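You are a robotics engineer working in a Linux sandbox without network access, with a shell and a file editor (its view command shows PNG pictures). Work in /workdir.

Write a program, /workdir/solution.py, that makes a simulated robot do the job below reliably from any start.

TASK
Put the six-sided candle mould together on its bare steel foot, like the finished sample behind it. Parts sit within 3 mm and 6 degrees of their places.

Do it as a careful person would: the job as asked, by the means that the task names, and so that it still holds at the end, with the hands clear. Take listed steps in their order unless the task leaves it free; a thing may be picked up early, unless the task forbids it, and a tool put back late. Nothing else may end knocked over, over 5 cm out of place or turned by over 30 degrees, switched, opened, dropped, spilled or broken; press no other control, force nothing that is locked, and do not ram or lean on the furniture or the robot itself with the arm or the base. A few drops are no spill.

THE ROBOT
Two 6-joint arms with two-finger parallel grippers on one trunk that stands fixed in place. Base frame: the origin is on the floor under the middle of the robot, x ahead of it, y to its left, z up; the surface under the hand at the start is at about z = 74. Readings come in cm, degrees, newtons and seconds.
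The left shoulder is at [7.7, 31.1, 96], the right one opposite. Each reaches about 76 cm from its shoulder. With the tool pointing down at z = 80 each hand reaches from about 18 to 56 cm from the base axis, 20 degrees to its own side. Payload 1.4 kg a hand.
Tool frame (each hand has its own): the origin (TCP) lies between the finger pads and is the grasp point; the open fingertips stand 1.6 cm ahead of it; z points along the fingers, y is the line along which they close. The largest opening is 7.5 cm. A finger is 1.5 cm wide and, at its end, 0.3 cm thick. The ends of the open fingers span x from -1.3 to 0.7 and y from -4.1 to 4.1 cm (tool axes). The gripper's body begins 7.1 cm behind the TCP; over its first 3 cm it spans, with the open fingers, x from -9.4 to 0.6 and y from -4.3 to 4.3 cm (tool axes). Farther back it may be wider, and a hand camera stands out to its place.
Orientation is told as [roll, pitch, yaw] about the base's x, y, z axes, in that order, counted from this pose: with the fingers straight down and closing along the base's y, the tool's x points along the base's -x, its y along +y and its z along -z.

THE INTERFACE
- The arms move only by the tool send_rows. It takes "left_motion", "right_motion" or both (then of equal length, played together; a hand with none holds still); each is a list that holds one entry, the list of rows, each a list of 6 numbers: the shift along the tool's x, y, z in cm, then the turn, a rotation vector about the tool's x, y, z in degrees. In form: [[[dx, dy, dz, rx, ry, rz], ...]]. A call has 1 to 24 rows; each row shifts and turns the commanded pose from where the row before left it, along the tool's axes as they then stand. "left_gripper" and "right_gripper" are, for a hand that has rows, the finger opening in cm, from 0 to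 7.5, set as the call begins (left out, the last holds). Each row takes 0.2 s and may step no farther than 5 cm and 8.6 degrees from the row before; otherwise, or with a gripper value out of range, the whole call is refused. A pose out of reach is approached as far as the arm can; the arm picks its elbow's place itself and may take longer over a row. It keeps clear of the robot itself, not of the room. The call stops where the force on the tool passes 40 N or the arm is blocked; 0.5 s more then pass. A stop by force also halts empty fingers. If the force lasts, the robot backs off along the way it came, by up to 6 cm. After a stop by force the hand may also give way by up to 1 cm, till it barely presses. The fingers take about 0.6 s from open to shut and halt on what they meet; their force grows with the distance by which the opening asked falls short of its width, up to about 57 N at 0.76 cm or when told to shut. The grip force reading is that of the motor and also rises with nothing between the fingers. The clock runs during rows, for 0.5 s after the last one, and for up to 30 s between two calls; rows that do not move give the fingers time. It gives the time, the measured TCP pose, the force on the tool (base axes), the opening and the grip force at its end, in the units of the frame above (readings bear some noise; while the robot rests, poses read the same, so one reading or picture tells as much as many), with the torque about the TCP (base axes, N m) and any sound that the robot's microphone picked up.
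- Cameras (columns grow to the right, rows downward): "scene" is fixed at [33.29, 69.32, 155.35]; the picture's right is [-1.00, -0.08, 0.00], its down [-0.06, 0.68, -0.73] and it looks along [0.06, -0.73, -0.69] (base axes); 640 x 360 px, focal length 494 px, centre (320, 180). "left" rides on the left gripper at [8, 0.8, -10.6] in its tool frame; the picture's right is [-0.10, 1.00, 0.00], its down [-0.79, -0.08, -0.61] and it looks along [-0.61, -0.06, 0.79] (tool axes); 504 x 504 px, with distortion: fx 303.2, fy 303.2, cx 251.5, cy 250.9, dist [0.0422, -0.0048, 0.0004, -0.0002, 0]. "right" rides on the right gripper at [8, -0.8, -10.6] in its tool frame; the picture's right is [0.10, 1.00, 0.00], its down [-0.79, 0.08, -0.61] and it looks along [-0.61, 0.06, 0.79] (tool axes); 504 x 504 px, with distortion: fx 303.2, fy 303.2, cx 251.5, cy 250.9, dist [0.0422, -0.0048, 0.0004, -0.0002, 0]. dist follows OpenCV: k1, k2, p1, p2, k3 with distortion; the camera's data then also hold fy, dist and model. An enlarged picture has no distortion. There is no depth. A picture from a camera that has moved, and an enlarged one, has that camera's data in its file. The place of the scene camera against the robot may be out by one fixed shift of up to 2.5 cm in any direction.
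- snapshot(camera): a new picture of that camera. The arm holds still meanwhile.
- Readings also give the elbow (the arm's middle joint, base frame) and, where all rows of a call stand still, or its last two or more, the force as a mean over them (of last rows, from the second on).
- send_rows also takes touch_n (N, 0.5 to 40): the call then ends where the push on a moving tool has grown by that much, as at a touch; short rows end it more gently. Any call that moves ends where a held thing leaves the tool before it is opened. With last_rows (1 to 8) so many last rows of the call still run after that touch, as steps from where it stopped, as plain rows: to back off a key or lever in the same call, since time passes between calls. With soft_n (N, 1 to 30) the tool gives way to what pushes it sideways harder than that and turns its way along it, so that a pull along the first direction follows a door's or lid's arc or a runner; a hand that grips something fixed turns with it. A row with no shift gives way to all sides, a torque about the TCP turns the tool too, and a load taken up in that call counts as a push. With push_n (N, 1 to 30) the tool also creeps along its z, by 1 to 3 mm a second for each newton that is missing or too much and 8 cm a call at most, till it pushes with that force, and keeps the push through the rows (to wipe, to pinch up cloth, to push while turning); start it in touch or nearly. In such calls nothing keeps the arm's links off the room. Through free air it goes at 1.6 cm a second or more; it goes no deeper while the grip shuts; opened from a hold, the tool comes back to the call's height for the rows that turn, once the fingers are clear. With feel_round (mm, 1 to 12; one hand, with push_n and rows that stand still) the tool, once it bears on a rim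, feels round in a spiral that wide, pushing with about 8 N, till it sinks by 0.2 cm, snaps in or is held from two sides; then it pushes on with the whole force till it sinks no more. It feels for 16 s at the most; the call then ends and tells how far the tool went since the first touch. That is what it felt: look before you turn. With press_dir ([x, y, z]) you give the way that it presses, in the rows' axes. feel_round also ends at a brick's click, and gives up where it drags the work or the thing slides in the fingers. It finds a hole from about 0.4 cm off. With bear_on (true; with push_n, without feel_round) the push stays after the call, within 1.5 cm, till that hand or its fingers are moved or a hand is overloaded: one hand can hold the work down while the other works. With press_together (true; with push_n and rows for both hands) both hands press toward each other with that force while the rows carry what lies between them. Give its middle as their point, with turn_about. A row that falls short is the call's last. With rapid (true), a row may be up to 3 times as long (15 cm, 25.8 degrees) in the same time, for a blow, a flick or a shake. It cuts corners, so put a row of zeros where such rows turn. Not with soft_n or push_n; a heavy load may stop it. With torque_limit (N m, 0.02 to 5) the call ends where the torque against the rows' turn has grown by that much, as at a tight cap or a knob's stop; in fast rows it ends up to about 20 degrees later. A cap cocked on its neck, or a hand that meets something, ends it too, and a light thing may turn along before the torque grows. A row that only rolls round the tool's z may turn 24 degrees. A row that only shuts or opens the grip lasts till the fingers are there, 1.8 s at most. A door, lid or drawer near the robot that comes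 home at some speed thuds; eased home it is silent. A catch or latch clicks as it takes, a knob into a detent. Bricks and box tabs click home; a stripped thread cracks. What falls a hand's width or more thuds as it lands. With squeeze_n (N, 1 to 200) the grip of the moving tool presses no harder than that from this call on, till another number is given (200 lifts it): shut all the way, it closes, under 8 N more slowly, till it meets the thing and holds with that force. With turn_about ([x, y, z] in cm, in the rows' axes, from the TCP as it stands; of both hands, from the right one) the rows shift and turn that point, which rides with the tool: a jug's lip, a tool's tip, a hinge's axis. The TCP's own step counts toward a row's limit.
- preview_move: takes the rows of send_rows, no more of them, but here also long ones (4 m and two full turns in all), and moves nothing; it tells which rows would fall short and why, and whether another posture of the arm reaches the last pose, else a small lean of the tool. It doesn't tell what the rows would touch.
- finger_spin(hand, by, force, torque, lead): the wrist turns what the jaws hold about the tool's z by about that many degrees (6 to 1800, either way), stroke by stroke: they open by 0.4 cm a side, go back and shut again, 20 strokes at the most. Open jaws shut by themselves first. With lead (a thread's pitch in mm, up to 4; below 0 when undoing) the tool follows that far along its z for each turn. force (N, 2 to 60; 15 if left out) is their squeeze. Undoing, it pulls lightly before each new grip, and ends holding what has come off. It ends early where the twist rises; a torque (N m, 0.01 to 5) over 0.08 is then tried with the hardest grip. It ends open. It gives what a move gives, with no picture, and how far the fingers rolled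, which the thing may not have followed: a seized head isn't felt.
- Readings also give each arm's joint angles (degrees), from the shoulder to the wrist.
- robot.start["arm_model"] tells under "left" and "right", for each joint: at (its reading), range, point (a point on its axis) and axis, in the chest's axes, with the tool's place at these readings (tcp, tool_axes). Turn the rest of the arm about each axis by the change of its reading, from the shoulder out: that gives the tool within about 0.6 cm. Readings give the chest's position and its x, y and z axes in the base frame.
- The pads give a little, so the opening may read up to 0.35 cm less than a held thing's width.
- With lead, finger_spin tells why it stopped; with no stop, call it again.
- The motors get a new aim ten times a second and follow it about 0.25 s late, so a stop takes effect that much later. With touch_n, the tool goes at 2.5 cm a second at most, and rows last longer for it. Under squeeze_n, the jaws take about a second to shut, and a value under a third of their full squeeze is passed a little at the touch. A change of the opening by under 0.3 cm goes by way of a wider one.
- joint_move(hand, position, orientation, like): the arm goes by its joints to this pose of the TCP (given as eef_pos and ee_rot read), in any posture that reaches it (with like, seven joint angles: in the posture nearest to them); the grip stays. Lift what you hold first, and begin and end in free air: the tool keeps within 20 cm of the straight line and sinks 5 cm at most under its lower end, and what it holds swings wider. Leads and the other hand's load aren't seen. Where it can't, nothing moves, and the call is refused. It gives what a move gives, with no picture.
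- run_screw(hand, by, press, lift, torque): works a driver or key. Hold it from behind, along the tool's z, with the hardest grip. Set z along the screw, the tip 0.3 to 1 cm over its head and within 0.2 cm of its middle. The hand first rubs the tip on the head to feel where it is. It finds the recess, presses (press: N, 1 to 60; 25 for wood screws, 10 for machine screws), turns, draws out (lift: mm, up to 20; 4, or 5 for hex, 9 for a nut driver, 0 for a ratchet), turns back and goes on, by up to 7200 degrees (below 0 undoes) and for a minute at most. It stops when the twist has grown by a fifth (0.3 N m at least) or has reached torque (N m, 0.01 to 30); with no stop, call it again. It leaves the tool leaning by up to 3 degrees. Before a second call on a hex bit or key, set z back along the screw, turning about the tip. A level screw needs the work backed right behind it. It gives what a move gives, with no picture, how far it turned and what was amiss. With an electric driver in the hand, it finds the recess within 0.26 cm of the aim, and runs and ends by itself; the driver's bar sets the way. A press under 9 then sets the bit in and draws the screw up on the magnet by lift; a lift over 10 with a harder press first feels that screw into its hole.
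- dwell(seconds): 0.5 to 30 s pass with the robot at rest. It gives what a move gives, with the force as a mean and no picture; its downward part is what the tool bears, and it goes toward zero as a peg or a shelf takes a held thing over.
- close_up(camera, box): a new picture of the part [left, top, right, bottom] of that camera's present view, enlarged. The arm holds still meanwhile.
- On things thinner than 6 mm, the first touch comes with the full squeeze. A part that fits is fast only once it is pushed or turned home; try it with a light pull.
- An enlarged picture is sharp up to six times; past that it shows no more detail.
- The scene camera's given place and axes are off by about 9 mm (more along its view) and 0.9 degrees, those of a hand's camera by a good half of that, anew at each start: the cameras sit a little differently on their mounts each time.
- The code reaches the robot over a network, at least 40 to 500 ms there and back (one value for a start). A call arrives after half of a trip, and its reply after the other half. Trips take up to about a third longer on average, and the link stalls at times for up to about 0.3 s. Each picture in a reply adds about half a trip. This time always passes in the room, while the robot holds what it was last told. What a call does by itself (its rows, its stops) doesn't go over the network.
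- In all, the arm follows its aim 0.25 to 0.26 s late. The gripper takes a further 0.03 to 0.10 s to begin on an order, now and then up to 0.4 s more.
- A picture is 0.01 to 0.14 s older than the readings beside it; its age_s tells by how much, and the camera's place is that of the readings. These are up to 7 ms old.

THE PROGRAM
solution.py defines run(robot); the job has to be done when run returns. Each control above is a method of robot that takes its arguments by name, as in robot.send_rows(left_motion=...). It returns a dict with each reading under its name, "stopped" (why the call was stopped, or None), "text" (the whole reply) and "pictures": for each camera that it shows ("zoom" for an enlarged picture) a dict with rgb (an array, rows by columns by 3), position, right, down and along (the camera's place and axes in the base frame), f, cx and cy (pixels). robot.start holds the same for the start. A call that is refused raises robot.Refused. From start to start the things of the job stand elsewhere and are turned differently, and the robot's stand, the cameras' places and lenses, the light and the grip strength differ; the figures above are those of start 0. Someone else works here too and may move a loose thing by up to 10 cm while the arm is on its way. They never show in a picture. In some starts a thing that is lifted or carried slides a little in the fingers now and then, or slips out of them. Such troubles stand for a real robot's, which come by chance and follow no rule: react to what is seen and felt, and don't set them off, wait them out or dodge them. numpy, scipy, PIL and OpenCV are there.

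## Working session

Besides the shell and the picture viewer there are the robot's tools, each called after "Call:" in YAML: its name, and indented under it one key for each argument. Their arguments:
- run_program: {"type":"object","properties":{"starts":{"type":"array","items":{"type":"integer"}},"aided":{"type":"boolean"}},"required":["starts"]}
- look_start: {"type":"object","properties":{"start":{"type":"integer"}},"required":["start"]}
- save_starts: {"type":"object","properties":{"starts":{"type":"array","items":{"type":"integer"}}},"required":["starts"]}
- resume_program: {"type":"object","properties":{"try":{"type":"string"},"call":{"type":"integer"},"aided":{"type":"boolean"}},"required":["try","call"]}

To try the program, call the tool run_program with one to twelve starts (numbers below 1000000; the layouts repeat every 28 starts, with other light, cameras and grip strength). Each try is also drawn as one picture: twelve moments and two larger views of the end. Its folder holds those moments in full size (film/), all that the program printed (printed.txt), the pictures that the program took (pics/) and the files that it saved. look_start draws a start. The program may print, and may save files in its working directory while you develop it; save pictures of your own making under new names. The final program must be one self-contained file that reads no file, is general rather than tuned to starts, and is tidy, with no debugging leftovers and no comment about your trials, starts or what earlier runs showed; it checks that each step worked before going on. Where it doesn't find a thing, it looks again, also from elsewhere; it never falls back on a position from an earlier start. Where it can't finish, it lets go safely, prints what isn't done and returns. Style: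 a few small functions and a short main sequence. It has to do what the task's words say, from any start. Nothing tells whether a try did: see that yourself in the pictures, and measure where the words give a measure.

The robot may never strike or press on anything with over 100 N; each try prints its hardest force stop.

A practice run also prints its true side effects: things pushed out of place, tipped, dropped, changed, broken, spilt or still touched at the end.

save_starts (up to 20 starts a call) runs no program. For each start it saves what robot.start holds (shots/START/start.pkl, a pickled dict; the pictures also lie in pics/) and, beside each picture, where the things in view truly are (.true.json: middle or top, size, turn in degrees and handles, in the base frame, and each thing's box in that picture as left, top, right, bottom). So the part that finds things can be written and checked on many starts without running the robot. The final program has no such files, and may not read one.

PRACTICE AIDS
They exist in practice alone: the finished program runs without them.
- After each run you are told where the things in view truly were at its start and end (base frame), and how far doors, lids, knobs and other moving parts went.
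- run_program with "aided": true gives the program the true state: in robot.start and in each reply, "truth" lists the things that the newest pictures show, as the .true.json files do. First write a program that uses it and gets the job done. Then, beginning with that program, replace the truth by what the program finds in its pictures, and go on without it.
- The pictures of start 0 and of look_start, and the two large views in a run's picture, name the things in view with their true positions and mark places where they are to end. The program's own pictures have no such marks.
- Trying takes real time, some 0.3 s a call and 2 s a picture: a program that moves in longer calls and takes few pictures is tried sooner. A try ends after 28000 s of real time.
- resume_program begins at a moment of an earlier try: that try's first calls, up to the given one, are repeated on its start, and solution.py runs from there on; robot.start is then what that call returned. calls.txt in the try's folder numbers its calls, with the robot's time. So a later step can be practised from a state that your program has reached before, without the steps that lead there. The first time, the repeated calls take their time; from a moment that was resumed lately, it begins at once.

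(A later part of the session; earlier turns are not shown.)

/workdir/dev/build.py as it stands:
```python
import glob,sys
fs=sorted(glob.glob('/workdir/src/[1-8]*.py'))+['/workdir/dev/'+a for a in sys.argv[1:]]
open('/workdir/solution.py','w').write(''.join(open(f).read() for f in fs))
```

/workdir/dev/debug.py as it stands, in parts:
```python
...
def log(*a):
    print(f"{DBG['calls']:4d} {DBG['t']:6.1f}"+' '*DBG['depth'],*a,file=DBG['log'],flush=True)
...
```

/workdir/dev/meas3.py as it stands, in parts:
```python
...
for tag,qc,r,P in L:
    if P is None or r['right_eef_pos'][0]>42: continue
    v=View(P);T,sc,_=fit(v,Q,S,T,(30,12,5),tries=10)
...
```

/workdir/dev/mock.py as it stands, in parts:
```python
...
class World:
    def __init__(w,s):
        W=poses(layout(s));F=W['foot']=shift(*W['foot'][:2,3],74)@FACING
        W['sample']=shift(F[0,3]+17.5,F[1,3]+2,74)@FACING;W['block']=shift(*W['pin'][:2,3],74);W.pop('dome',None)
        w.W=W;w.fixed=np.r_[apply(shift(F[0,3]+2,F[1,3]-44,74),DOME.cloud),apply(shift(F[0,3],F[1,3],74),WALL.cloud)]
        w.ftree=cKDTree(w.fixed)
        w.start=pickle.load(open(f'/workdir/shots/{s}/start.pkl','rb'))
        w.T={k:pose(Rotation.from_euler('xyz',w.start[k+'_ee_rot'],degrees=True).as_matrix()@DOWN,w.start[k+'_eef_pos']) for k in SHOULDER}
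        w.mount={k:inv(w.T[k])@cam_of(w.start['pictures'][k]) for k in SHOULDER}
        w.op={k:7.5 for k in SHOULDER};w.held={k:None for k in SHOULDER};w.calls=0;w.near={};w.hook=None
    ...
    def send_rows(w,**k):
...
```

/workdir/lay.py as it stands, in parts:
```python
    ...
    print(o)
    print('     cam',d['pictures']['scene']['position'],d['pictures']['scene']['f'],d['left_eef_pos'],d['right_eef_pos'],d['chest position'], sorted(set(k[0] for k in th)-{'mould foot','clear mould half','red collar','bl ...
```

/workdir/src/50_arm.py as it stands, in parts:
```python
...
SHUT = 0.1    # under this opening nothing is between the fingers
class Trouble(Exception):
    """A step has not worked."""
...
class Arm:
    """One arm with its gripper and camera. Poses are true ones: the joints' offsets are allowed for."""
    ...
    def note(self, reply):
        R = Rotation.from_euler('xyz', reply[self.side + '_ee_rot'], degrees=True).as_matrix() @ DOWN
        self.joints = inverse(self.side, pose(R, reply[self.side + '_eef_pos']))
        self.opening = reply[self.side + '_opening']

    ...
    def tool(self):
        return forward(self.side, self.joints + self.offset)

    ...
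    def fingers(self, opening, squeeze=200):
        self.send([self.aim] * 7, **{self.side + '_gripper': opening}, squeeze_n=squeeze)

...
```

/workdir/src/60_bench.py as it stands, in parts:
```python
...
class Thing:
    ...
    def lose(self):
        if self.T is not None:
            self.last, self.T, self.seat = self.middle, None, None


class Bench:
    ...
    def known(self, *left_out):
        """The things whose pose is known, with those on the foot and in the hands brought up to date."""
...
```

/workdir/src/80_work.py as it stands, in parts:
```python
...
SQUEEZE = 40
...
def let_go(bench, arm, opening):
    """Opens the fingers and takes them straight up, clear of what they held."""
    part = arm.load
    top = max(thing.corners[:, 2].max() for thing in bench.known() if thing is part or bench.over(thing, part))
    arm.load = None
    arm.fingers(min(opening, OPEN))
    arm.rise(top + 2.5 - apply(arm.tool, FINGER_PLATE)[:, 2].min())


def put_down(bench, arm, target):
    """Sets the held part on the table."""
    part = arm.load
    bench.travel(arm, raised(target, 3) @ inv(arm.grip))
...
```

Call:
run_program:
  starts: [0,5,21,17,19,20,22,23,25,26,27,4]
  aided: true

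```text
start 0: the program ran to its end; ended at 602 s after 274 calls; force stops 0; side effects: none; picture: runs/022_start0/film.png
truly, at the start (base frame, cm): brass wick pin middle [60.6, -5.2, 80.7], turned -117.0 degrees; clear mould half middle [44.6, 14.8, 78.2], turned -85.0 degrees; clear mould half middle [51.6, 16.7, 78.2], turned 137.0 degrees; red collar middle [42.7, -8.9, 74.7], turned 35.0 degrees; black centring cap middle [58.2, -21.0, 74.8], turned -71.0 degrees; short amber wall middle [30.7, 63.0, 77.0], turned -90.0 degrees; short amber wall middle [34.9, 63.0, 77.0], turned -90.0 degrees; long amber wall middle [39.1, 63.0, 77.0], turned -90.0 degrees; glass dome middle [52.0, -40.0, 83.1], turned -90.0 degrees; wall rest middle [37.0, 63.0, 74.9], turned -90.0 degrees; long amber wall middle [43.3, 63.0, 77.0], turned -90.0 degrees; mould foot middle [50.0, 4.0, 75.4], turned -90.0 degrees; green stem holder middle [39.0, -46.0, 75.6], turned -90.0 degrees; pin block middle [60.7, -5.3, 75.3], turned -117.0 degrees; finished sample middle [67.5, 6.0, 81.9], turned -90.0 degrees
truly, at the end (base frame, cm): brass wick pin middle [50.0, 4.0, 80.6], turned -108.0 degrees; clear mould half middle [51.3, 4.0, 80.0], turned -90.0 degrees; clear mould half middle [48.7, 4.0, 80.0], turned 90.0 degrees; red collar middle [50.0, 4.0, 80.5], turned 30.0 degrees; black centring cap middle [50.1, 4.0, 84.2], turned 30.0 degrees; glass dome middle [52.0, -40.0, 83.1], turned -90.0 degrees; green stem holder middle [39.0, -46.0, 75.6], turned -90.0 degrees; short amber wall middle [30.7, 63.0, 77.0], turned -90.0 degrees; mould foot middle [50.0, 4.0, 75.4], turned -90.0 degrees; short amber wall middle [34.9, 63.0, 77.0], turned -90.0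 degrees
The mould is together.
calls 274 fits 275 real 987 cpu 113

start 5: the program ran to its end; ended at 550 s after 256 calls; force stops 0; side effects: none; picture: runs/022_start5/film.png
truly, at the start (base frame, cm): brass wick pin middle [38.4, -22.4, 80.7], turned -69.0 degrees; clear mould half middle [39.2, 6.3, 78.2], turned -160.0 degrees; clear mould half middle [48.6, 12.0, 78.2], turned 82.0 degrees; red collar middle [25.1, 5.0, 74.7], turned 18.0 degrees; black centring cap middle [29.0, -19.5, 74.8], turned -163.0 degrees; long amber wall middle [29.1, 53.0, 77.0], turned -90.0 degrees; short amber wall middle [24.9, 53.0, 77.0], turned -90.0 degrees; pin block middle [38.6, -22.4, 75.3], turned -69.0 degrees; long amber wall middle [33.3, 53.0, 77.0], turned -90.0 degrees; short amber wall middle [20.7, 53.0, 77.0], turned -90.0 degrees; wall rest middle [27.0, 53.0, 74.9], turned -90.0 degrees; mould foot middle [40.0, -6.0, 75.4], turned -90.0 degrees; glass dome middle [42.0, -50.0, 83.1], turned -90.0 degrees; finished sample middle [57.5, -4.0, 81.9], turned -90.0 degrees; green stem holder middle [29.0, -56.0, 75.6], turned -90.0 degrees
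truly, at the end (base frame, cm): brass wick pin middle [40.0, -6.0, 80.6], turned -49.0 degrees; clear mould half middle [41.3, -6.0, 80.0], turned -90.0 degrees; clear mould half middle [38.7, -6.0, 80.0], turned 90.0 degrees; red collar middle [39.9, -6.0, 80.5], turned -30.0 degrees; black centring cap middle [39.9, -5.9, 84.2], turned 150.0 degrees; pin block middle [38.5, -22.4, 75.3], turned -69.0 degrees; glass dome middle [42.0, -50.0, 83.1], turned -90.0 degrees; long amber wall middle [29.1, 53.0, 77.0], turned -90.0 degrees; short amber wall middle [24.9, 53.0, 77.0], turned -90.0 degrees; long amber wall middle [33.3, 53.0, 77.0], turned -90.0 degrees; short amber wall middle [20.7, 53.0, 77.0], turned -90.0 degrees; mould foot middle [40.0, -6.0, 75.4], turned -90.0 degrees; wall rest middle [27.0, 53.0, 74.9], turned -90.0 degrees; green stem holder middle [29.0, -56.0, 75.6], turned -90.0 degrees
The mould is together.
calls 256 fits 259 real 909 cpu 108

start 21: the program ran to its end; ended at 497 s after 253 calls; force stops 0; side effects: none; picture: runs/022_start21/film.png
truly, at the start (base frame, cm): brass wick pin middle [36.5, -9.6, 80.7], turned -79.0 degrees; clear mould half middle [28.3, 2.6, 78.2], turned 81.0 degrees; clear mould half middle [33.7, 22.5, 78.2], turned -180.0 degrees; red collar middle [25.4, 26.8, 74.7], turned -72.0 degrees; black centring cap middle [45.6, -3.3, 74.8], turned -166.0 degrees; glass dome middle [42.0, -35.0, 83.1], turned -90.0 degrees; green stem holder middle [29.0, -41.0, 75.6], turned -90.0 degrees; walnut base middle [40.0, -55.0, 75.3], turned -90.0 degrees; mould foot middle [40.0, 9.0, 75.4], turned -90.0 degrees; leaflet middle [58.4, -58.0, 88.8], turned -90.0 degrees; finished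 sample middle [57.5, 11.0, 81.9], turned -90.0 degrees; pin block middle [36.7, -9.7, 75.3], turned -79.0 degrees; stem rest middle [41.0, -74.5, 75.2], turned -90.0 degrees
truly, at the end (base frame, cm): brass wick pin middle [40.0, 9.0, 80.6], turned -58.0 degrees; clear mould half middle [38.7, 9.0, 80.0], turned 90.0 degrees; clear mould half middle [41.3, 9.0, 80.0], turned -90.0 degrees; red collar middle [40.0, 9.0, 80.5], turned -30.0 degrees; black centring cap middle [40.0, 9.0, 84.2], turned 150.0 degrees; glass dome middle [42.0, -35.0, 83.1], turned -90.0 degrees; green stem holder middle [29.0, -41.0, 75.6], turned -90.0 degrees; mould foot middle [40.0, 9.0, 75.4], turned -90.0 degrees; pin block middle [36.6, -9.6, 75.3], turned -80.0 degrees; finished sample middle [57.5, 11.0, 81.9], turned -90.0 degrees
The mould is together.
calls 253 fits 221 real 849 cpu 100

start 17: the program ran to its end; ended at 549 s after 257 calls; force stops 0; side effects: none; picture: runs/022_start17/film.png
truly, at the start (base frame, cm): brass wick pin middle [55.3, -6.4, 80.7], turned -75.0 degrees; clear mould half middle [56.8, 25.0, 78.2], turned 58.0 degrees; clear mould half middle [46.1, 19.4, 78.2], turned 11.0 degrees; red collar middle [35.7, 12.2, 74.7], turned -177.0 degrees; black centring cap middle [48.0, -11.3, 74.8], turned -94.0 degrees; green stem holder middle [39.0, -41.0, 75.6], turned -90.0 degrees; glass dome middle [52.0, -35.0, 83.1], turned -90.0 degrees; walnut base middle [50.0, -55.0, 75.3], turned -90.0 degrees; mould foot middle [50.0, 9.0, 75.4], turned -90.0 degrees; short stem middle [51.0, -68.5, 77.1], turned -90.0 degrees; leaflet middle [68.4, -58.0, 88.8], turned -90.0 degrees
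truly, at the end (base frame, cm): brass wick pin middle [50.0, 9.0, 80.6], turned -76.0 degrees; clear mould half middle [48.7, 9.0, 80.0], turned 90.0 degrees; clear mould half middle [51.4, 9.0, 80.0], turned -90.0 degrees; red collar middle [50.1, 8.9, 80.5], turned -150.0 degrees; black centring cap middle [50.1, 8.9, 84.2], turned -90.0 degrees; glass dome middle [52.0, -35.0, 83.1], turned -90.0 degrees; mould foot middle [50.0, 9.0, 75.4], turned -90.0 degrees
The mould is together.
calls 257 fits 269 real 923 cpu 133

start 19: the program ran to its end; ended at 527 s after 244 calls; force stops 0; side effects: none; picture: runs/022_start19/film.png
truly, at the start (base frame, cm): brass wick pin middle [46.2, -2.5, 80.7], turned -86.0 degrees; clear mould half middle [47.3, 28.6, 78.2], turned 13.0 degrees; clear mould half middle [55.0, 22.9, 78.2], turned -15.0 degrees; red collar middle [31.9, 10.2, 74.7], turned 178.0 degrees; black centring cap middle [38.8, -12.5, 74.8], turned -106.0 degrees; pin block middle [46.3, -2.6, 75.3], turned -86.0 degrees; mould foot middle [45.0, 9.0, 75.4], turned -90.0 degrees; glass dome middle [47.0, -35.0, 83.1], turned -90.0 degrees; finished sample middle [62.5, 11.0, 81.9], turned -90.0 degrees
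truly, at the end (base frame, cm): brass wick pin middle [45.0, 9.0, 80.6], turned -70.0 degrees; clear mould half middle [43.7, 9.0, 80.0], turned 90.0 degrees; clear mould half middle [46.3, 9.0, 80.0], turned -90.0 degrees; red collar middle [45.0, 9.0, 80.5], turned -150.0 degrees; black centring cap middle [45.0, 9.0, 84.2], turned -90.0 degrees; glass dome middle [47.0, -35.0, 83.1], turned -90.0 degrees; green stem holder middle [34.0, -41.0, 75.6], turned -90.0 degrees; mould foot middle [45.0, 9.0, 75.4], turned -90.0 degrees; walnut base middle [45.0, -55.0, 75.3], turned -90.0 degrees; pin block middle [46.3, -2.5, 75.3], turned -86.0 degrees
The mould is together.
calls 244 fits 243 real 846 cpu 106

start 20: the program ran to its end; ended at 524 s after 243 calls; force stops 0; side effects: none; picture: runs/022_start20/film.png
truly, at the start (base frame, cm): brass wick pin middle [58.8, -15.5, 80.7], turned -93.0 degrees; clear mould half middle [49.3, 13.1, 78.2], turned -145.0 degrees; clear mould half middle [41.1, 10.0, 78.2], turned 58.0 degrees; red collar middle [35.7, -22.0, 74.7], turned 53.0 degrees; black centring cap middle [48.8, -18.4, 74.8], turned -129.0 degrees; glass dome middle [52.0, -45.0, 83.1], turned -90.0 degrees; mould foot middle [50.0, -1.0, 75.4], turned -90.0 degrees; pin block middle [59.0, -15.5, 75.3], turned -93.0 degrees; green stem holder middle [39.0, -51.0, 75.6], turned -90.0 degrees; finished sample middle [67.5, 1.0, 81.9], turned -90.0 degrees
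truly, at the end (base frame, cm): brass wick pin middle [50.0, -1.0, 80.6], turned -76.0 degrees; clear mould half middle [51.4, -1.0, 80.0], turned -90.0 degrees; clear mould half middle [48.7, -0.9, 80.0], turned 90.0 degrees; red collar middle [50.0, -0.9, 80.5], turned 90.0 degrees; black centring cap middle [50.1, -0.9, 84.2], turned -90.0 degrees; glass dome middle [52.0, -45.0, 83.1], turned -90.0 degrees; green stem holder middle [39.0, -51.0, 75.6], turned -90.0 degrees; short amber wall middle [30.7, 58.0, 77.0], turned -90.0 degrees; short amber wall middle [34.9, 58.0, 77.0], turned -90.0 degrees; long amber wall middle [39.1, 58.0, 77.0], turned -90.0 degrees; pin block middle [58.8, -15.6, 75.3], turned -93.0 degrees; wall rest middle [37.0, 58.0, 74.9], turned -90.0 degrees; long amber wall middle [43.3, 58.0, 77.0], turned -90.0 degrees; mould foot middle [50.0, -1.0, 75.4], turned -90.0 degrees
The mould is together.
calls 243 fits 204 real 868 cpu 93

start 22: the program ran to its end; ended at 595 s after 282 calls; force stops 0; side effects: none; picture: runs/022_start22/film.png
truly, at the start (base frame, cm): brass wick pin middle [50.8, -10.6, 80.7], turned -117.0 degrees; clear mould half middle [48.2, 21.4, 78.2], turned -22.0 degrees; clear mould half middle [35.5, 17.0, 78.2], turned 22.0 degrees; red collar middle [37.8, 7.0, 74.7], turned 44.0 degrees; black centring cap middle [41.1, -8.3, 74.8], turned 49.0 degrees; green stem holder middle [39.0, -46.0, 75.6], turned -90.0 degrees; glass dome middle [52.0, -40.0, 83.1], turned -90.0 degrees; mould foot middle [50.0, 4.0, 75.4], turned -90.0 degrees; walnut base middle [50.0, -60.0, 75.3], turned -90.0 degrees; pin block middle [50.9, -10.8, 75.3], turned -117.0 degrees; finished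 sample middle [67.5, 6.0, 81.9], turned -90.0 degrees
truly, at the end (base frame, cm): brass wick pin middle [50.0, 4.0, 80.6], turned -108.0 degrees; clear mould half middle [51.3, 4.0, 80.0], turned -90.0 degrees; clear mould half middle [48.7, 4.0, 80.0], turned 90.0 degrees; red collar middle [50.1, 4.0, 80.5], turned 30.0 degrees; black centring cap middle [50.1, 4.0, 84.2], turned 30.0 degrees; glass dome middle [52.0, -40.0, 83.1], turned -90.0 degrees; green stem holder middle [39.0, -46.0, 75.6], turned -90.0 degrees; pin block middle [50.7, -10.6, 75.3], turned -117.0 degrees; short amber wall middle [30.7, 63.0, 77.0], turned -90.0 degrees; short amber wall middle [34.9, 63.0, 77.0], turned -90.0 degrees
the cap is no longer where it was
The mould is together.
calls 282 fits 291 real 949 cpu 120

start 23: the program ran to its end; ended at 573 s after 277 calls; force stops 0; side effects: none; picture: runs/022_start23/film.png
truly, at the start (base frame, cm): brass wick pin middle [53.4, -2.7, 80.7], turned -75.0 degrees; clear mould half middle [39.0, 28.8, 78.2], turned -165.0 degrees; clear mould half middle [32.9, 19.2, 78.2], turned -178.0 degrees; red collar middle [32.6, -9.7, 74.7], turned 173.0 degrees; black centring cap middle [45.5, -10.9, 74.8], turned 66.0 degrees; green stem holder middle [34.0, -41.0, 75.6], turned -90.0 degrees; glass dome middle [47.0, -35.0, 83.1], turned -90.0 degrees; mould foot middle [45.0, 9.0, 75.4], turned -90.0 degrees; walnut base middle [45.0, -55.0, 75.3], turned -90.0 degrees; short stem middle [46.0, -68.5, 77.1], turned -90.0 degrees; finished sample middle [62.5, 11.0, 81.9], turned -90.0 degrees; pin block middle [53.6, -2.7, 75.3], turned -75.0 degrees; leaflet middle [63.4, -58.0, 88.8], turned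 -90.0 degrees; stem rest middle [46.0, -74.5, 75.2], turned -90.0 degrees
truly, at the end (base frame, cm): brass wick pin middle [45.0, 9.0, 80.6], turned -64.0 degrees; clear mould half middle [43.7, 9.0, 80.0], turned 90.0 degrees; clear mould half middle [46.3, 9.0, 80.0], turned -90.0 degrees; red collar middle [45.0, 9.0, 80.5], turned -150.0 degrees; black centring cap middle [45.0, 9.0, 84.2], turned 150.0 degrees; glass dome middle [47.0, -35.0, 83.1], turned -90.0 degrees; green stem holder middle [34.0, -41.0, 75.6], turned -90.0 degrees; mould foot middle [45.0, 9.0, 75.4], turned -90.0 degrees
The mould is together.
calls 277 fits 237 real 909 cpu 102

start 25: the program ran to its end; ended at 528 s after 271 calls; force stops 0; side effects: none; picture: runs/022_start25/film.png
truly, at the start (base frame, cm): brass wick pin middle [56.7, -11.0, 80.7], turned -129.0 degrees; clear mould half middle [56.7, 20.8, 78.2], turned 14.0 degrees; clear mould half middle [43.2, 16.4, 78.2], turned 79.0 degrees; red collar middle [36.2, -3.3, 74.7], turned 96.0 degrees; black centring cap middle [33.8, 6.4, 74.8], turned -93.0 degrees; pin block middle [56.8, -11.1, 75.3], turned -129.0 degrees; mould foot middle [50.0, 4.0, 75.4], turned -90.0 degrees; glass dome middle [52.0, -40.0, 83.1], turned -90.0 degrees; green stem holder middle [39.0, -46.0, 75.6], turned -90.0 degrees; finished sample middle [67.5, 6.0, 81.9], turned -90.0 degrees
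truly, at the end (base frame, cm): brass wick pin middle [50.0, 4.0, 80.6], turned -100.0 degrees; clear mould half middle [51.4, 4.0, 80.0], turned -90.0 degrees; clear mould half middle [48.8, 4.0, 80.0], turned 90.0 degrees; red collar middle [50.1, 4.0, 80.5], turned 90.0 degrees; black centring cap middle [50.0, 4.0, 84.2], turned -90.0 degrees; glass dome middle [52.0, -40.0, 83.1], turned -90.0 degrees; green stem holder middle [39.0, -46.0, 75.6], turned -90.0 degrees; mould foot middle [50.0, 4.0, 75.4], turned -90.0 degrees; pin block middle [56.7, -11.2, 75.3], turned -130.0 degrees
The mould is together.
calls 271 fits 253 real 895 cpu 109

start 26: the program ran to its end; ended at 629 s after 262 calls; force stops 0; side effects: none; picture: runs/022_start26/film.png
truly, at the start (base frame, cm): brass wick pin middle [57.6, -21.1, 80.7], turned -114.0 degrees; clear mould half middle [40.4, 7.8, 78.2], turned 50.0 degrees; clear mould half middle [40.6, -10.9, 78.2], turned 136.0 degrees; red collar middle [48.0, -18.8, 74.7], turned -173.0 degrees; black centring cap middle [51.6, 8.1, 74.8], turned 47.0 degrees; green stem holder middle [44.0, -56.0, 75.6], turned -90.0 degrees; glass dome middle [57.0, -50.0, 83.1], turned -90.0 degrees; mould foot middle [55.0, -6.0, 75.4], turned -90.0 degrees; walnut base middle [55.0, -70.0, 75.3], turned -90.0 degrees; short stem middle [56.0, -83.5, 77.1], turned -90.0 degrees; pin block middle [57.7, -21.2, 75.3], turned -114.0 degrees
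truly, at the end (base frame, cm): brass wick pin middle [55.0, -6.0, 80.6], turned -100.0 degrees; clear mould half middle [56.3, -6.0, 80.0], turned -90.0 degrees; clear mould half middle [53.7, -6.0, 80.0], turned 90.0 degrees; red collar middle [55.0, -6.0, 80.5], turned -150.0 degrees; black centring cap middle [55.1, -6.0, 84.2], turned 30.0 degrees; short amber wall middle [35.7, 53.0, 77.0], turned -90.0 degrees; short amber wall middle [39.9, 53.0, 77.0], turned -90.0 degrees; long amber wall middle [44.1, 53.0, 77.0], turned -90.0 degrees; wall rest middle [42.0, 53.0, 74.9], turned -90.0 degrees; long amber wall middle [48.3, 53.0, 77.0], turned -90.0 degrees; pin block middle [57.5, -21.4, 75.3], turned -114.0 degrees; glass dome middle [57.0, -50.0, 83.1], turned -90.0 degrees; green stem holder middle [44.0, -56.0, 75.6], turned -90.0 degrees
The mould is together.
calls 262 fits 226 real 962 cpu 101

start 27: the program ran to its end; ended at 635 s after 303 calls; force stops 0; side effects: none; picture: runs/022_start27/film.png
truly, at the start (base frame, cm): brass wick pin middle [56.9, -8.4, 80.7], turned -84.0 degrees; clear mould half middle [42.3, 21.5, 78.2], turned -171.0 degrees; clear mould half middle [41.5, -5.7, 78.2], turned -167.0 degrees; red collar middle [38.5, -16.2, 74.7], turned 132.0 degrees; black centring cap middle [54.8, -18.6, 74.8], turned 77.0 degrees; mould foot middle [45.0, 4.0, 75.4], turned -90.0 degrees; glass dome middle [47.0, -40.0, 83.1], turned -90.0 degrees; pin block middle [57.1, -8.5, 75.3], turned -84.0 degrees; finished sample middle [62.5, 6.0, 81.9], turned -90.0 degrees; green stem holder middle [34.0, -46.0, 75.6], turned -90.0 degrees
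truly, at the end (base frame, cm): brass wick pin middle [45.0, 4.0, 80.6], turned -56.0 degrees; clear mould half middle [43.7, 4.1, 80.0], turned 89.0 degrees; clear mould half middle [46.3, 4.0, 80.0], turned -91.0 degrees; red collar middle [45.0, 4.0, 80.5], turned 149.0 degrees; black centring cap middle [45.0, 4.0, 84.2], turned 149.0 degrees; glass dome middle [47.0, -40.0, 83.1], turned -90.0 degrees; green stem holder middle [34.0, -46.0, 75.6], turned -90.0 degrees; mould foot middle [45.0, 4.0, 75.4], turned -90.0 degrees
The mould is together.
calls 303 fits 282 real 1062 cpu 132

start 4: the program ran to its end; ended at 498 s after 249 calls; force stops 0; side effects: none; picture: runs/022_start4/film.png
truly, at the start (base frame, cm): brass wick pin middle [47.6, -12.0, 80.7], turned -82.0 degrees; clear mould half middle [26.1, -5.9, 78.2], turned 159.0 degrees; clear mould half middle [35.1, -15.7, 78.2], turned -176.0 degrees; red collar middle [25.2, 17.6, 74.7], turned 93.0 degrees; black centring cap middle [47.1, -23.0, 74.8], turned -34.0 degrees; mould foot middle [40.0, -1.0, 75.4], turned -90.0 degrees; glass dome middle [42.0, -45.0, 83.1], turned -90.0 degrees; pin block middle [47.7, -12.0, 75.3], turned -82.0 degrees; finished sample middle [57.5, 1.0, 81.9], turned -90.0 degrees; green stem holder middle [29.0, -51.0, 75.6], turned -90.0 degrees
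truly, at the end (base frame, cm): brass wick pin middle [40.0, -1.0, 80.6], turned -72.0 degrees; clear mould half middle [38.7, -1.0, 80.0], turned 90.0 degrees; clear mould half middle [41.3, -0.9, 80.0], turned -90.0 degrees; red collar middle [40.0, -0.9, 80.5], turned 30.0 degrees; black centring cap middle [40.0, -0.9, 84.2], turned 30.0 degrees; glass dome middle [42.0, -45.0, 83.1], turned -90.0 degrees; pin block middle [47.5, -12.1, 75.3], turned -82.0 degrees; green stem holder middle [29.0, -51.0, 75.6], turned -90.0 degrees; short amber wall middle [24.9, 58.0, 77.0], turned -90.0 degrees; long amber wall middle [29.1, 58.0, 77.0], turned -90.0 degrees; short amber wall middle [20.7, 58.0, 77.0], turned -90.0 degrees; mould foot middle [40.0, -1.0, 75.4], turned -90.0 degrees; long amber wall middle [33.3, 58.0, 77.0], turned -90.0 degrees; wall rest middle [27.0, 58.0, 74.9], turned -90.0 degrees
the collar is no longer where it was
The mould is together.
calls 249 fits 254 real 841 cpu 109
```

```bash
cd /workdir; cp -r src src_v2; cat dev/slides.py | head -30; python dev/slides.py 022 018 2>&1 | tail -40; for f in runs/022_start*/trace.txt; do echo $f $(grep -c 'sink False' $f) $(grep '> align' $f | wc -l) $(grep '> settle' $f | wc -l) $(grep 'final False' $f | wc -l) $(grep '< astray' $f | grep -vc '\[\]'); done
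```

```text
import re,sys,glob,numpy as np
for f in sorted(sum((glob.glob(f'/workdir/runs/{r}_start*/trace.txt') for r in sys.argv[1:]),[])):
    L=open(f).read().split('\n');out=[];na=0
    for i,l in enumerate(L):
        if '< observe' in l:
            na+=1
            m=re.search(r'fit#(\d+) (\w+) m=([\d.]+) d=\[(.*?)\]',L[i-1]);d=np.array(m[4].split(),float)
            if np.abs(d[:3]).max()>.3 or np.abs(d[3:]).max()>2 or float(m[3])<.45: out.append(f'  {l.split()[0]} #{m[1]} {m[2]} {m[3]} {d}')
    print(f.split('/')[-2],'obs',na,'sinkFalse',sum('sink False' in l for l in L));print(*out,sep='\n') if out else 0
018_start13 obs 44 sinkFalse 1
  63 #66 half 0.70 [ 0.01 -0.02 -0.38 -0.53 -0.88 -0.46]
  231 #232 pin 0.86 [-0.63  0.6   0.02  0.34 -0.17 -0.  ]
  283 #270 cap 0.73 [ 0.01  0.   -0.72  0.15 -0.28  0.04]
018_start14 obs 42 sinkFalse 0
  90 #85 half 0.41 [ 0.08 -0.1  -0.04 -2.6   0.3   0.34]
  193 #220 pin 0.86 [-0.44 -0.21  0.08  0.18  0.23 -0.  ]
  210 #250 pin 0.86 [-0.18 -0.06  0.   -0.63  2.02  0.  ]
018_start2 obs 38 sinkFalse 0
  67 #74 half 0.61 [-0.11  0.19 -0.25 -2.13 -1.    0.09]
  203 #207 pin 0.84 [-0.33  0.03  0.2  -0.03 -0.02 -0.  ]
018_start21 obs 25 sinkFalse 0
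018_start5 obs 10 sinkFalse 0
018_start6 obs 41 sinkFalse 0
022_start0 obs 39 sinkFalse 0
  193 #192 pin 0.90 [-0.4  -0.16 -0.11  0.   -0.05 -0.  ]
022_start17 obs 30 sinkFalse 0
  183 #191 pin 0.93 [-0.35  0.22  0.34 -0.03 -0.51  0.  ]
022_start19 obs 28 sinkFalse 0
  130 #156 collar 0.85 [ 0.03 -0.06 -0.36 -1.48  0.5  -0.33]
022_start20 obs 33 sinkFalse 0
  55 #62 half 0.69 [ 0.06  0.01  0.33 -0.04 -0.08 -0.34]
022_start21 obs 34 sinkFalse 0
022_start22 obs 36 sinkFalse 0
  58 #62 half 0.64 [-0.12 -0.2  -0.46 -3.64  1.4   0.32]
  95 #102 half 0.61 [ 0.05 -0.32 -0.18 -3.3  -1.76  0.11]
  187 #197 pin 0.89 [-0.26  0.13  0.44  0.09 -0.13  0.  ]
022_start23 obs 39 sinkFalse 0
022_start25 obs 38 sinkFalse 0
022_start26 obs 33 sinkFalse 0
  183 #168 pin 0.88 [-0.39 -0.11 -0.05 -0.34  0.74 -0.  ]
022_start27 obs 49 sinkFalse 1
  111 #114 half 0.65 [-0.18 -0.13  0.31 -0.17  0.51  0.11]
  140 #151 half 0.42 [-0.1   0.01 -0.13  0.1  -0.32 -0.03]
  227 #222 pin 0.94 [-0.38 -0.1   0.28 -0.14 -0.02 -0.  ]
022_start4 obs 31 sinkFalse 0
  184 #186 pin 0.87 [-0.77 -0.31 -0.1  -0.34  0.76 -0.  ]
022_start5 obs 36 sinkFalse 0
  52 #74 half 0.65 [-0.1   0.05  0.39 -0.14 -0.34 -0.21]
runs/022_start0/trace.txt 0 6 34 0 0
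runs/022_start17/trace.txt 0 6 25 0 0
runs/022_start19/trace.txt 0 6 23 0 0
runs/022_start20/trace.txt 0 6 23 0 0
runs/022_start21/trace.txt 0 6 26 0 0
runs/022_start22/trace.txt 0 6 32 0 0
runs/022_start23/trace.txt 0 6 36 0 0
runs/022_start25/trace.txt 0 6 32 0 0
runs/022_start26/trace.txt 0 6 29 0 0
runs/022_start27/trace.txt 1 7 40 0 0
runs/022_start4/trace.txt 0 6 23 0 0
runs/022_start5/trace.txt 0 6 28 0 0
```

```bash
cd /workdir; grep '< next_move' runs/022_start0/trace.txt | cut -c1-150; for r in "018 13" "022 27"; do set -- $r; n=$(grep 'sink False' runs/$1_start$2/trace.txt | head -1 | awk '{print $1}'); ./tr $1 $2 $((n-24)) $((n+3)) | grep -v 'mould m' | cut -c1-150; echo; done
```

```text
  33   59.0  < next_move second half left cost 0.1 final True q=[-19.  26. 110.  22.   4.   4.] idx 35 pitch 22
  72  167.6  < next_move first half left cost 0.3 final True q=[-17.  51.  66.  50.  -7. -35.] idx 42 pitch 15
 110  247.5  < next_move collar left cost 0.2 final True q=[-48.  60.  66.  33.  -7. -24.] idx 39 pitch 22
 167  361.9  < next_move wick pin right cost 1.8 final True q=[27. 47. 74. 14.  7.  4.] idx 14 pitch 44
 209  458.8  < next_move cap right cost 3.2 final True q=[13. 49. 91.  4. 16. 21.] idx 41 pitch 36
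 60 132.9 < line miss [ 0.04 0.2 -0.25] 0.4
 61 137.3 < settle miss [ 0. 0.11 -0.2 ] 0.3
 62 137.3 TRUTH ('half', [51.1, 8.9, 81.0], -91.0, 1)
 63 137.3 fit#66 half m=0.70 d=[ 0.01 -0.02 -0.38 -0.53 -0.88 -0.46] at=[48.68 8.92 76.7 ] tilt=1.4 vis=[0.82, 0.93]
 63 137.3 < observe [ 0.1 -0.26 2.75 -0.82 -0.71 -0.69]
 64 142.7 < settle miss [ 0.07 0.01 -0.21] 0.2
 65 142.7 TRUTH ('half', [51.2, 9.0, 81.4], -90.0, 1)
 66 142.7 fit#69 half m=0.67 d=[ 0.01 -0. -0.02 -0.04 0.03 0.03] at=[48.77 9.02 77.19] tilt=0.5 vis=[0.82, 0.94]
 66 142.7 fit#70 half m=0.67 d=[ 0.01 -0. -0.02 -0.04 0.03 0.03] at=[48.77 9.02 77.19] tilt=0.5 vis=[0.82, 0.94]
 66 142.7 < observe [-0.04 -0.17 3.19 -0.4 0.13 -0.04]
 67 148.4 < settle miss [-0.01 0.01 -0.03] 0.2
 68 148.4 TRUTH ('half', [51.1, 9.0, 81.7], -90.0, 0)
 69 148.4 fit#73 half m=0.67 d=[-0.01 0. 0.01 0.02 -0.02 -0.01] at=[48.8 8.95 77.39] tilt=0.7 vis=[0.82, 0.94]
 69 148.4 fit#74 half m=0.67 d=[-0.01 0. 0.01 0.02 -0.03 -0.01] at=[48.8 8.95 77.39] tilt=0.7 vis=[0.82, 0.94]
 69 148.4 < observe [ 0.06 -0.16 3.43 0.02 -0.19 0.03]
 70 154.1 < settle miss [-0.09 -0.07 0.25] 0.3
 71 154.1 TRUTH ('half', [51.1, 8.9, 81.9], -90.0, 0)
 72 154.1 fit#77 half m=0.67 d=[ 0. -0.01 -0. -0.02 -0.04 -0.03] at=[48.69 8.93 77.65] tilt=0.5 vis=[0.82, 0.94]
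 72 154.1 fit#78 half m=0.67 d=[ 0. -0.01 -0. -0.02 -0.04 -0.03] at=[48.69 8.93 77.65] tilt=0.5 vis=[0.82, 0.94]
 72 154.1 < observe [ 0.13 -0.26 3.71 -0.11 0.01 -0.38]
 73 159.6 < settle miss [ 0.09 0.04 -0.15] 0.1
 74 159.6 TRUTH ('half', [51.2, 9.1, 81.5], -90.0, 0)
 75 159.6 fit#81 half m=0.66 d=[ 0.01 0. -0.02 -0.02 -0.01 0.02] at=[48.88 9.07 77.24] tilt=0.5 vis=[0.82, 0.94]
 75 159.6 fit#82 half m=0.66 d=[ 0.01 0. -0.02 -0.02 -0.01 0.02] at=[48.88 9.07 77.24] tilt=0.5 vis=[0.82, 0.94]
 75 159.6 < observe [-0.07 -0.09 3.25 -0.07 0.06 0.07]
 75 159.6 > sink left [0. 0. 1.8] 1.60 0.00
 76 164.3 < line miss [ 0.06 -0. 0.27] 0.1
 77 164.3 TRUTH ('half', [51.3, 9.0, 80.3], -90.0, 0)
 78 164.3 fit#87 half m=0.67 d=[-0.02 0. -0.01 0.07 0.23 0.04] at=[48.89 8.97 75.94] tilt=0.4 vis=[0.76, 0.89]
 78 164.3 fit#88 half m=0.67 d=[-0.02 0. -0.01 0.07 0.23 0.04] at=[48.89 8.97 75.94] tilt=0.4 vis=[0.76, 0.89]
 78 164.3 < observe [-0.04 0.01 2.06 0.21 0.24 0.12]
 79 170.4 < settle miss [0.06 0.05 0.43] 0.5
 80 170.4 TRUTH ('half', [51.2, 9.0, 80.2], -90.0, 0)
 81 170.4 fit#91 half m=0.70 d=[ 0.05 -0.01 0.1 0.13 0.66 -0.12] at=[48.83 8.94 75.98] tilt=0.4 vis=[0.77, 0.89]
 81 170.4 < observe [ 0.04 -0.08 1.99 0.39 0.4 -0. ]
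 82 175.7 < settle miss [0.03 0.02 0.37] 0.3
 84 175.7 fit#96 half m=0.68 d=[ 0. -0.01 -0.01 -0.08 0.06 0. ] at=[48.82 8.97 75.92] tilt=0.2 vis=[0.76, 0.89]
 84 175.7 < observe [ 0.03 -0.09 1.99 0.02 0.18 0.05]
 84 175.7 < sink False
 84 175.7 > align left [0. 0. 3.4]
 85 178.9 < line miss [ 0. 0.15 -0.59] 0.1
 86 183.3 < settle miss [ 0.02 -0.03 -0.07] 0.3
 87 183.3 TRUTH ('half', [51.2, 8.9, 81.5], -90.0, 1)

 116 269.9 fit#117 half m=0.62 d=[-0. 0.01 -0. -0.05 -0.05 0.01] at=[45.03 3.71 77.64] tilt=0.4 vis=[0.84, 0.81]
 116 269.9 fit#118 half m=0.62 d=[-0. 0.01 -0. -0.05 -0.05 0.01] at=[45.03 3.71 77.64] tilt=0.4 vis=[0.84, 0.81]
 116 269.9 < observe [-0.19 -0.08 3.5 0.23 0.3 0.27]
 117 275.8 < settle miss [ 0.02 0.04 -0.13] 0.2
 118 275.8 TRUTH ('half', [43.5, 4.1, 81.5], 89.0, 1)
 119 275.8 fit#121 half m=0.64 d=[ 0. -0. 0. -0.03 -0.04 0. ] at=[44.93 3.71 77.42] tilt=0.6 vis=[0.84, 0.81]
 119 275.8 fit#122 half m=0.64 d=[ 0. -0. 0. -0.03 -0.04 0. ] at=[44.93 3.71 77.42] tilt=0.6 vis=[0.84, 0.81]
 119 275.8 < observe [-0.12 -0.24 3.26 -0.11 0.27 -0.14]
 120 281.7 < settle miss [ 0.06 0.05 -0.09] 0.3
 121 281.7 TRUTH ('half', [43.6, 4.2, 81.6], 90.0, 1)
 122 281.7 fit#125 half m=0.63 d=[ 0. -0. -0. -0.03 0.02 -0.03] at=[45.02 3.78 77.49] tilt=0.5 vis=[0.84, 0.81]
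 122 281.7 fit#126 half m=0.63 d=[ 0. -0. -0. -0.03 0.02 -0.03] at=[45.02 3.78 77.49] tilt=0.5 vis=[0.84, 0.81]
 122 281.7 < observe [-0.21 -0.14 3.31 -0.02 0.24 0.11]
 123 287.7 < settle miss [-0.05 0. -0.01] 0.3
 124 287.7 TRUTH ('half', [43.5, 4.2, 81.7], 89.0, 1)
 125 287.7 fit#129 half m=0.62 d=[-0. 0. -0. 0.07 -0.01 0.02] at=[44.93 3.72 77.59] tilt=0.5 vis=[0.84, 0.81]
 125 287.7 fit#130 half m=0.62 d=[-0. 0. -0. 0.07 -0.01 0.02] at=[44.93 3.72 77.59] tilt=0.5 vis=[0.84, 0.81]
 125 287.7 < observe [-0.18 -0.19 3.42 0.01 0.21 0.03]
 126 293.8 < settle miss [0.01 0.03 0.22] 0.1
 127 293.8 TRUTH ('half', [43.5, 4.1, 81.9], 89.0, 0)
 128 293.8 fit#133 half m=0.63 d=[ 0. 0. 0.01 0.01 0.04 -0.02] at=[44.91 3.7 77.83] tilt=0.6 vis=[0.84, 0.81]
 128 293.8 fit#134 half m=0.63 d=[ 0. 0. 0.01 0.01 0.04 -0.02] at=[44.91 3.7 77.83] tilt=0.6 vis=[0.84, 0.81]
 128 293.8 < observe [-0.12 -0.23 3.66 -0.08 -0.02 -0.01]
 129 299.8 < settle miss [-0.01 -0. -0.14] 0.1
 130 299.8 TRUTH ('half', [43.5, 4.2, 81.5], 89.0, 0)
 131 299.8 fit#137 half m=0.64 d=[ 0. 0. -0. -0.04 -0.09 0.04] at=[44.95 3.74 77.44] tilt=0.4 vis=[0.84, 0.81]
 131 299.8 fit#138 half m=0.64 d=[ 0. 0. -0. -0.04 -0.09 0.05] at=[44.95 3.74 77.44] tilt=0.4 vis=[0.84, 0.81]
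 131 299.8 < observe [-0.16 -0.2 3.27 0.08 0.11 0.09]
 131 299.8 > sink left [0. 0. 1.8] 1.60 0.00
 132 304.8 < line miss [-0.31 0.02 1.1 ] 0.3
 133 304.8 TRUTH ('half', [43.4, 4.3, 81.1], 89.0, 1)
 134 304.8 fit#141 half m=0.66 d=[-0. 0.01 -0. 0.17 0.07 -0.08] at=[44.75 3.86 76.95] tilt=0.8 vis=[0.84, 0.81]
 134 304.8 fit#142 half m=0.66 d=[-0. 0.01 -0. 0.17 0.06 -0.08] at=[44.75 3.86 76.95] tilt=0.8 vis=[0.84, 0.81]
 134 304.8 < observe [-0.28 -0.39 2.89 -0.28 0.16 0.02]
 135 310.8 < settle miss [-0.27 0.09 1.35] 0.2
 136 310.8 TRUTH ('half', [43.4, 4.3, 81.1], 90.0, 0)
 137 310.8 fit#145 half m=0.64 d=[ 0. -0. 0.01 -0.05 0.06 0.03] at=[44.79 3.78 77.01] tilt=0.5 vis=[0.84, 0.8]
 137 310.8 fit#146 half m=0.64 d=[ 0. -0. 0.01 -0.05 0.06 0.03] at=[44.79 3.78 77.01] tilt=0.5 vis=[0.84, 0.8]
 137 310.8 < observe [-0.25 -0.35 2.9 -0.02 -0.05 0.17]
 138 316.6 < settle miss [-0.14 0.09 1.27] 0.7
 139 316.6 TRUTH ('half', [43.5, 4.2, 81.1], 90.0, 1)
 140 316.6 TRUTH ('half', [43.8, 4.0, 80.1], 90.0, 0) ('half', [46.4, 4.0, 80.1], -90.0, 0)
 140 316.6 fit#150 half m=0.43 d=[-0.05 0.01 -0.08 0.08 -0.26 0.01] at=[44.91 3.77 76.86] tilt=0.6 vis=[0.79, 0.78]
 140 316.6 fit#151 half m=0.42 d=[-0.1 0.01 -0.13 0.1 -0.32 -0.03] at=[44.91 3.73 76.81] tilt=0.7 vis=[0.79, 0.78]
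 140 316.6 < observe [-0.19 -0.28 2.81 -0.01 0.45 0.61]
 140 316.6 < sink False
 140 316.6 > align left [-0. -0.12 3.4 ]
 141 320.2 < line miss [ 0.24 -0.14 -1.55] 0.5
 142 324.6 < settle miss [ 0.2 -0.17 -1.58] 0.5
 143 324.6 TRUTH ('half', [43.8, 4.0, 80.1], 89.0, 1) ('half', [46.4, 4.0, 80.1], -91.0, 0)
```

```bash
cd /workdir; ./tr 022 27 108 131 | grep -v 'TRUTH\|half m' | uniq -w 12 | cut -c1-120; ./tr 022 27 141 165 | grep -v 'mould m\|half m' | cut -c1-150
```

```text
 109 260.4 < line miss [0.19 0.13 0.01] 0.7
 110 260.4 fit#111 mould m=0.77 d=[ 0.48 -0.38 -0.18 0.23 -0.49 -0.48] at=[45. 3.45 74.13] tilt=0.6 vis=[0.64]
 111 260.4 fit#112 mould m=0.74 d=[ 0.29 -0.12 -0.58 -0.41 -0.09 0.14] at=[44.83 3.15 73.56] tilt=1.0 vis=[0.69]
 111 260.4 < observe [-0.58 -1.8 5.85 0.12 0.44 1.06]
 112 263.6 < line miss [ 0.2 -0.03 0.1 ] 0.1
 112 263.6 > align left [-0. -0.12 3.4 ]
 113 265.4 < line miss [ 0.18 -0.01 0.08] 0.2
 114 269.9 < settle miss [0.16 0.06 0.08] 0.3
 115 269.9 fit#115 mould m=0.73 d=[-0.06 0.06 0.01 0.02 0.07 -0.14] at=[45.07 3.51 74.14] tilt=0.6 vis=[0.56]
 116 269.9 fit#116 mould m=0.74 d=[ 0.33 -0.18 -0.61 -0.49 -0.13 0.92] at=[44.83 3.18 73.54] tilt=1.1 vis=[0.61]
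 116 269.9 < observe [-0.19 -0.08 3.5 0.23 0.3 0.27]
 117 275.8 < settle miss [ 0.02 0.04 -0.13] 0.2
 118 275.8 fit#119 mould m=0.73 d=[-0.08 0.06 0.02 0.09 -0.05 0.17] at=[45.14 3.58 74.16] tilt=0.5 vis=[0.57]
 119 275.8 fit#120 mould m=0.72 d=[ 0.42 -0.25 -0.62 -0.53 -0.1 0.36] at=[44.83 3.16 73.54] tilt=1.0 vis=[0.61]
 119 275.8 < observe [-0.12 -0.24 3.26 -0.11 0.27 -0.14]
 120 281.7 < settle miss [ 0.06 0.05 -0.09] 0.3
 121 281.7 fit#123 mould m=0.74 d=[ 0.02 -0.01 0.01 0.02 -0.01 0.05] at=[45.13 3.55 74.17] tilt=0.5 vis=[0.56]
 122 281.7 fit#124 mould m=0.71 d=[ 0.38 -0.24 -0.65 -0.57 -0.1 0.38] at=[44.83 3.17 73.53] tilt=1.0 vis=[0.6]
 122 281.7 < observe [-0.21 -0.14 3.31 -0.02 0.24 0.11]
 123 287.7 < settle miss [-0.05 0. -0.01] 0.3
 124 287.7 fit#127 mould m=0.74 d=[ 0.02 -0.04 -0. -0.04 0.04 -0.15] at=[45.09 3.54 74.17] tilt=0.5 vis=[0.56]
 125 287.7 fit#128 mould m=0.71 d=[ 0.36 -0.2 -0.63 -0.5 -0.12 0.42] at=[44.83 3.17 73.54] tilt=1.0 vis=[0.62]
 125 287.7 < observe [-0.18 -0.19 3.42 0.01 0.21 0.03]
 126 293.8 < settle miss [0.01 0.03 0.22] 0.1
 127 293.8 fit#131 mould m=0.74 d=[-0.03 0.01 0. -0. -0.01 0.03] at=[45.1 3.56 74.17] tilt=0.5 vis=[0.56]
 128 293.8 fit#132 mould m=0.72 d=[ 0.39 -0.21 -0.64 -0.49 -0.13 0.42] at=[44.83 3.17 73.53] tilt=1.0 vis=[0.63]
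 128 293.8 < observe [-0.12 -0.23 3.66 -0.08 -0.02 -0.01]
 129 299.8 < settle miss [-0.01 -0. -0.14] 0.1
 130 299.8 fit#135 mould m=0.75 d=[-0.01 0.01 0.01 0. -0.03 -0.01] at=[45.11 3.57 74.18] tilt=0.5 vis=[0.56]
 131 299.8 fit#136 mould m=0.71 d=[ 0.41 -0.22 -0.64 -0.48 -0.1 0.41] at=[44.83 3.16 73.54] tilt=1.0 vis=[0.61]
 131 299.8 < observe [-0.16 -0.2 3.27 0.08 0.11 0.09]
 131 299.8 > sink left [0. 0. 1.8] 1.60 0.00
 141 320.2 < line miss [ 0.24 -0.14 -1.55] 0.5
 142 324.6 < settle miss [ 0.2 -0.17 -1.58] 0.5
 143 324.6 TRUTH ('half', [43.8, 4.0, 80.1], 89.0, 1) ('half', [46.4, 4.0, 80.1], -91.0, 0)
 144 324.6 < observe [ 0.06 0.03 1.82 0.24 -0.37 -0.31]
 145 330.6 < settle miss [ 0.12 -0.08 -0.84] 0.6
 146 330.6 TRUTH ('half', [43.7, 4.1, 80.8], 89.0, 1)
 147 330.6 < observe [-0.04 -0.01 2.52 -0.03 -0.13 0.17]
 148 336.8 < settle miss [-0.04 0.02 -0.32] 0.6
 149 336.8 TRUTH ('half', [43.6, 4.3, 81.4], 88.0, 1) ('half', [46.3, 4.0, 80.0], -91.0, 0)
 150 336.8 < observe [-0.31 -0.17 3.11 -0.28 0.73 -0.4 ]
 151 342.8 < settle miss [ 0.03 -0.03 -0.01] 0.2
 152 342.8 TRUTH ('half', [43.5, 4.2, 81.6], 89.0, 0)
 153 342.8 < observe [-0.1 -0.17 3.4 0.13 0.04 -0. ]
 153 342.8 > sink left [0. 0. 1.8] 1.60 0.00
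 154 348.1 < line miss [ 0.05 -0. 0.1 ] 0.3
 155 348.1 TRUTH ('half', [43.7, 4.1, 80.1], 89.0, 0)
 156 348.1 < observe [ 0. -0.03 1.82 0.34 -0.16 0.41]
 156 348.1 < sink True
 156 348.1 > let_go left 1.81
 157 351.9 < fingers 1.78
 158 355.1 < line miss [ 0.11 -0. -0.06] 0.2
 158 355.1 > verify left 
 158 355.1 > astray left 
 159 355.1 TRUTH ('half', [43.7, 4.1, 80.0], 89.0, 0)
 160 355.1 < astray []
 160 355.1 > survey 
 160 355.1 > next_move 
 160 355.1 < next_move collar right cost 0.2 final True q=[ 24. 27. 128. 2. 4. 12.] idx 4 pitch 22
 160 355.1 > pick right collar 
 160 355.1 > travel left [ 26.69 26.78 104.63]
 161 362.5 > travel right [ 34.76 -16.54 87.2 ]
 162 367.9 > locate right collar
 163 367.9 fit#180 collar m=0.91 d=[ 0.11 -0.01 -0.07 -0.11 0.09 0.16] at=[ 38.22 -16.53 73.97] tilt=0.3 vis=[0.94]
 163 367.9 > travel right [ 37.77 -16.62 79.91]
 165 370.5 fit#181 collar m=0.91 d=[-0.01 -0.03 -0.06 -0.16 0.1 -0.26] at=[ 38.22 -16.57 73.91] tilt=0.5 vis=[0.93]
```

```bash
cd /workdir; python - <<'E'
def sub(f,a,b):
    s=open(f).read();assert a in s,(f,a);open(f,'w').write(s.replace(a,b))
sub('src/80_work.py','''    part = arm.load
    if arm.opening > SHUT:
        arm.fingers(0, SQUEEZE)
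    if arm.opening < SHUT:
        arm.load = None
        lose(bench, part)
        arm.fingers(1.5)
        return
    bench.known()
''','''    bench.known()
    part, arm.load = arm.load, None
    arm.fingers(0, SQUEEZE)
    if arm.opening < SHUT:
        lose(bench, part)
        return
    arm.load = part
''')
import pickle
plan={1:('half',0,'lift'),3:('half',0,'swing'),7:('half',0,'gate'),8:('collar',0,'lift'),9:('collar',0,'swing'),11:('collar',0,'gate'),12:('pin',0,'lift'),15:('pin',0,'swing'),16:('pin',0,'gate'),18:('cap',0,'lift'),24:('cap',0,'swing'),10:('half',1,'swing'),
 2:('half',1,'gate'),4:('cap',0,'gate'),5:('half',1,'lift'),6:('pin',0,'swing'),13:('half',0,'swing'),14:('cap',0,'swing'),17:('pin',0,'lift'),19:('collar',0,'swing'),20:('half',1,'swing'),22:('pin',0,'align'),23:('cap',0,'align'),25:('half',1,'align'),26:('collar',0,'align'),27:('half',0,'align'),0:('pin',0,'gate'),21:('half',0,'lift')}
keys={}
for s,p in plan.items():
    st=pickle.load(open(f'shots/{s}/start.pkl','rb'));keys[tuple(st['left_eef_pos'])+tuple(st['right_eef_pos'])]=p
open('dev/drop.py','w').write('''
PLAN=%r
_send=Arm.send
DROP={'done':False,'picks':collections.Counter(),'plan':None}
def _drop(arm):
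    DROP['done']=True;log('FORCED DROP',arm.load.name,DROP['plan'],arm.tool[:3,3]);print('forced drop',DROP['plan'])
    z={arm.side+'_motion':[[[0]*6]*4]}
    arm.robot.send_rows(**z,**{arm.side+'_gripper':min(7.5,arm.opening+1.2)})
    arm.note(arm.robot.send_rows(**z,**{arm.side+'_gripper':0},squeeze_n=40))
    arm.aim=arm.joints
    raise Trouble('the arm stopped: the thing left the tool')
def send(self,aims,*a,**k):
    if DROP['plan'] is None:
        st=self.robot.start;me=np.r_[st['left_eef_pos'],st['right_eef_pos']]
        DROP['plan']=PLAN[min(PLAN,key=lambda key:np.abs(me-key).sum())]
    name,n,phase=DROP['plan']
    stack=[f.name for f in traceback.extract_stack()]
    if self.load and not DROP['done'] and name in self.load.name and 'fingers' not in stack:
        if self.load not in DROP['picks']: DROP['picks'][self.load]=len(DROP['picks'])
        if DROP['picks'][self.load]==n:
            if phase=='lift' and 'rise' in stack or phase=='align' and 'settle' in stack or phase=='gate' and 'swing' in stack:
                _send(self,aims,*a,**k);_drop(self)
            if phase=='swing' and 'swing' in stack:
                _send(self,[self.aim*.65+aims[-1]*.35],*a,**k);_drop(self)
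    return _send(self,aims,*a,**k)
Arm.send=send
'''%keys)
E
python dev/build.py debug.py drop.py; python -c "import solution"; rm trace.txt
```

```text
(no output)
```

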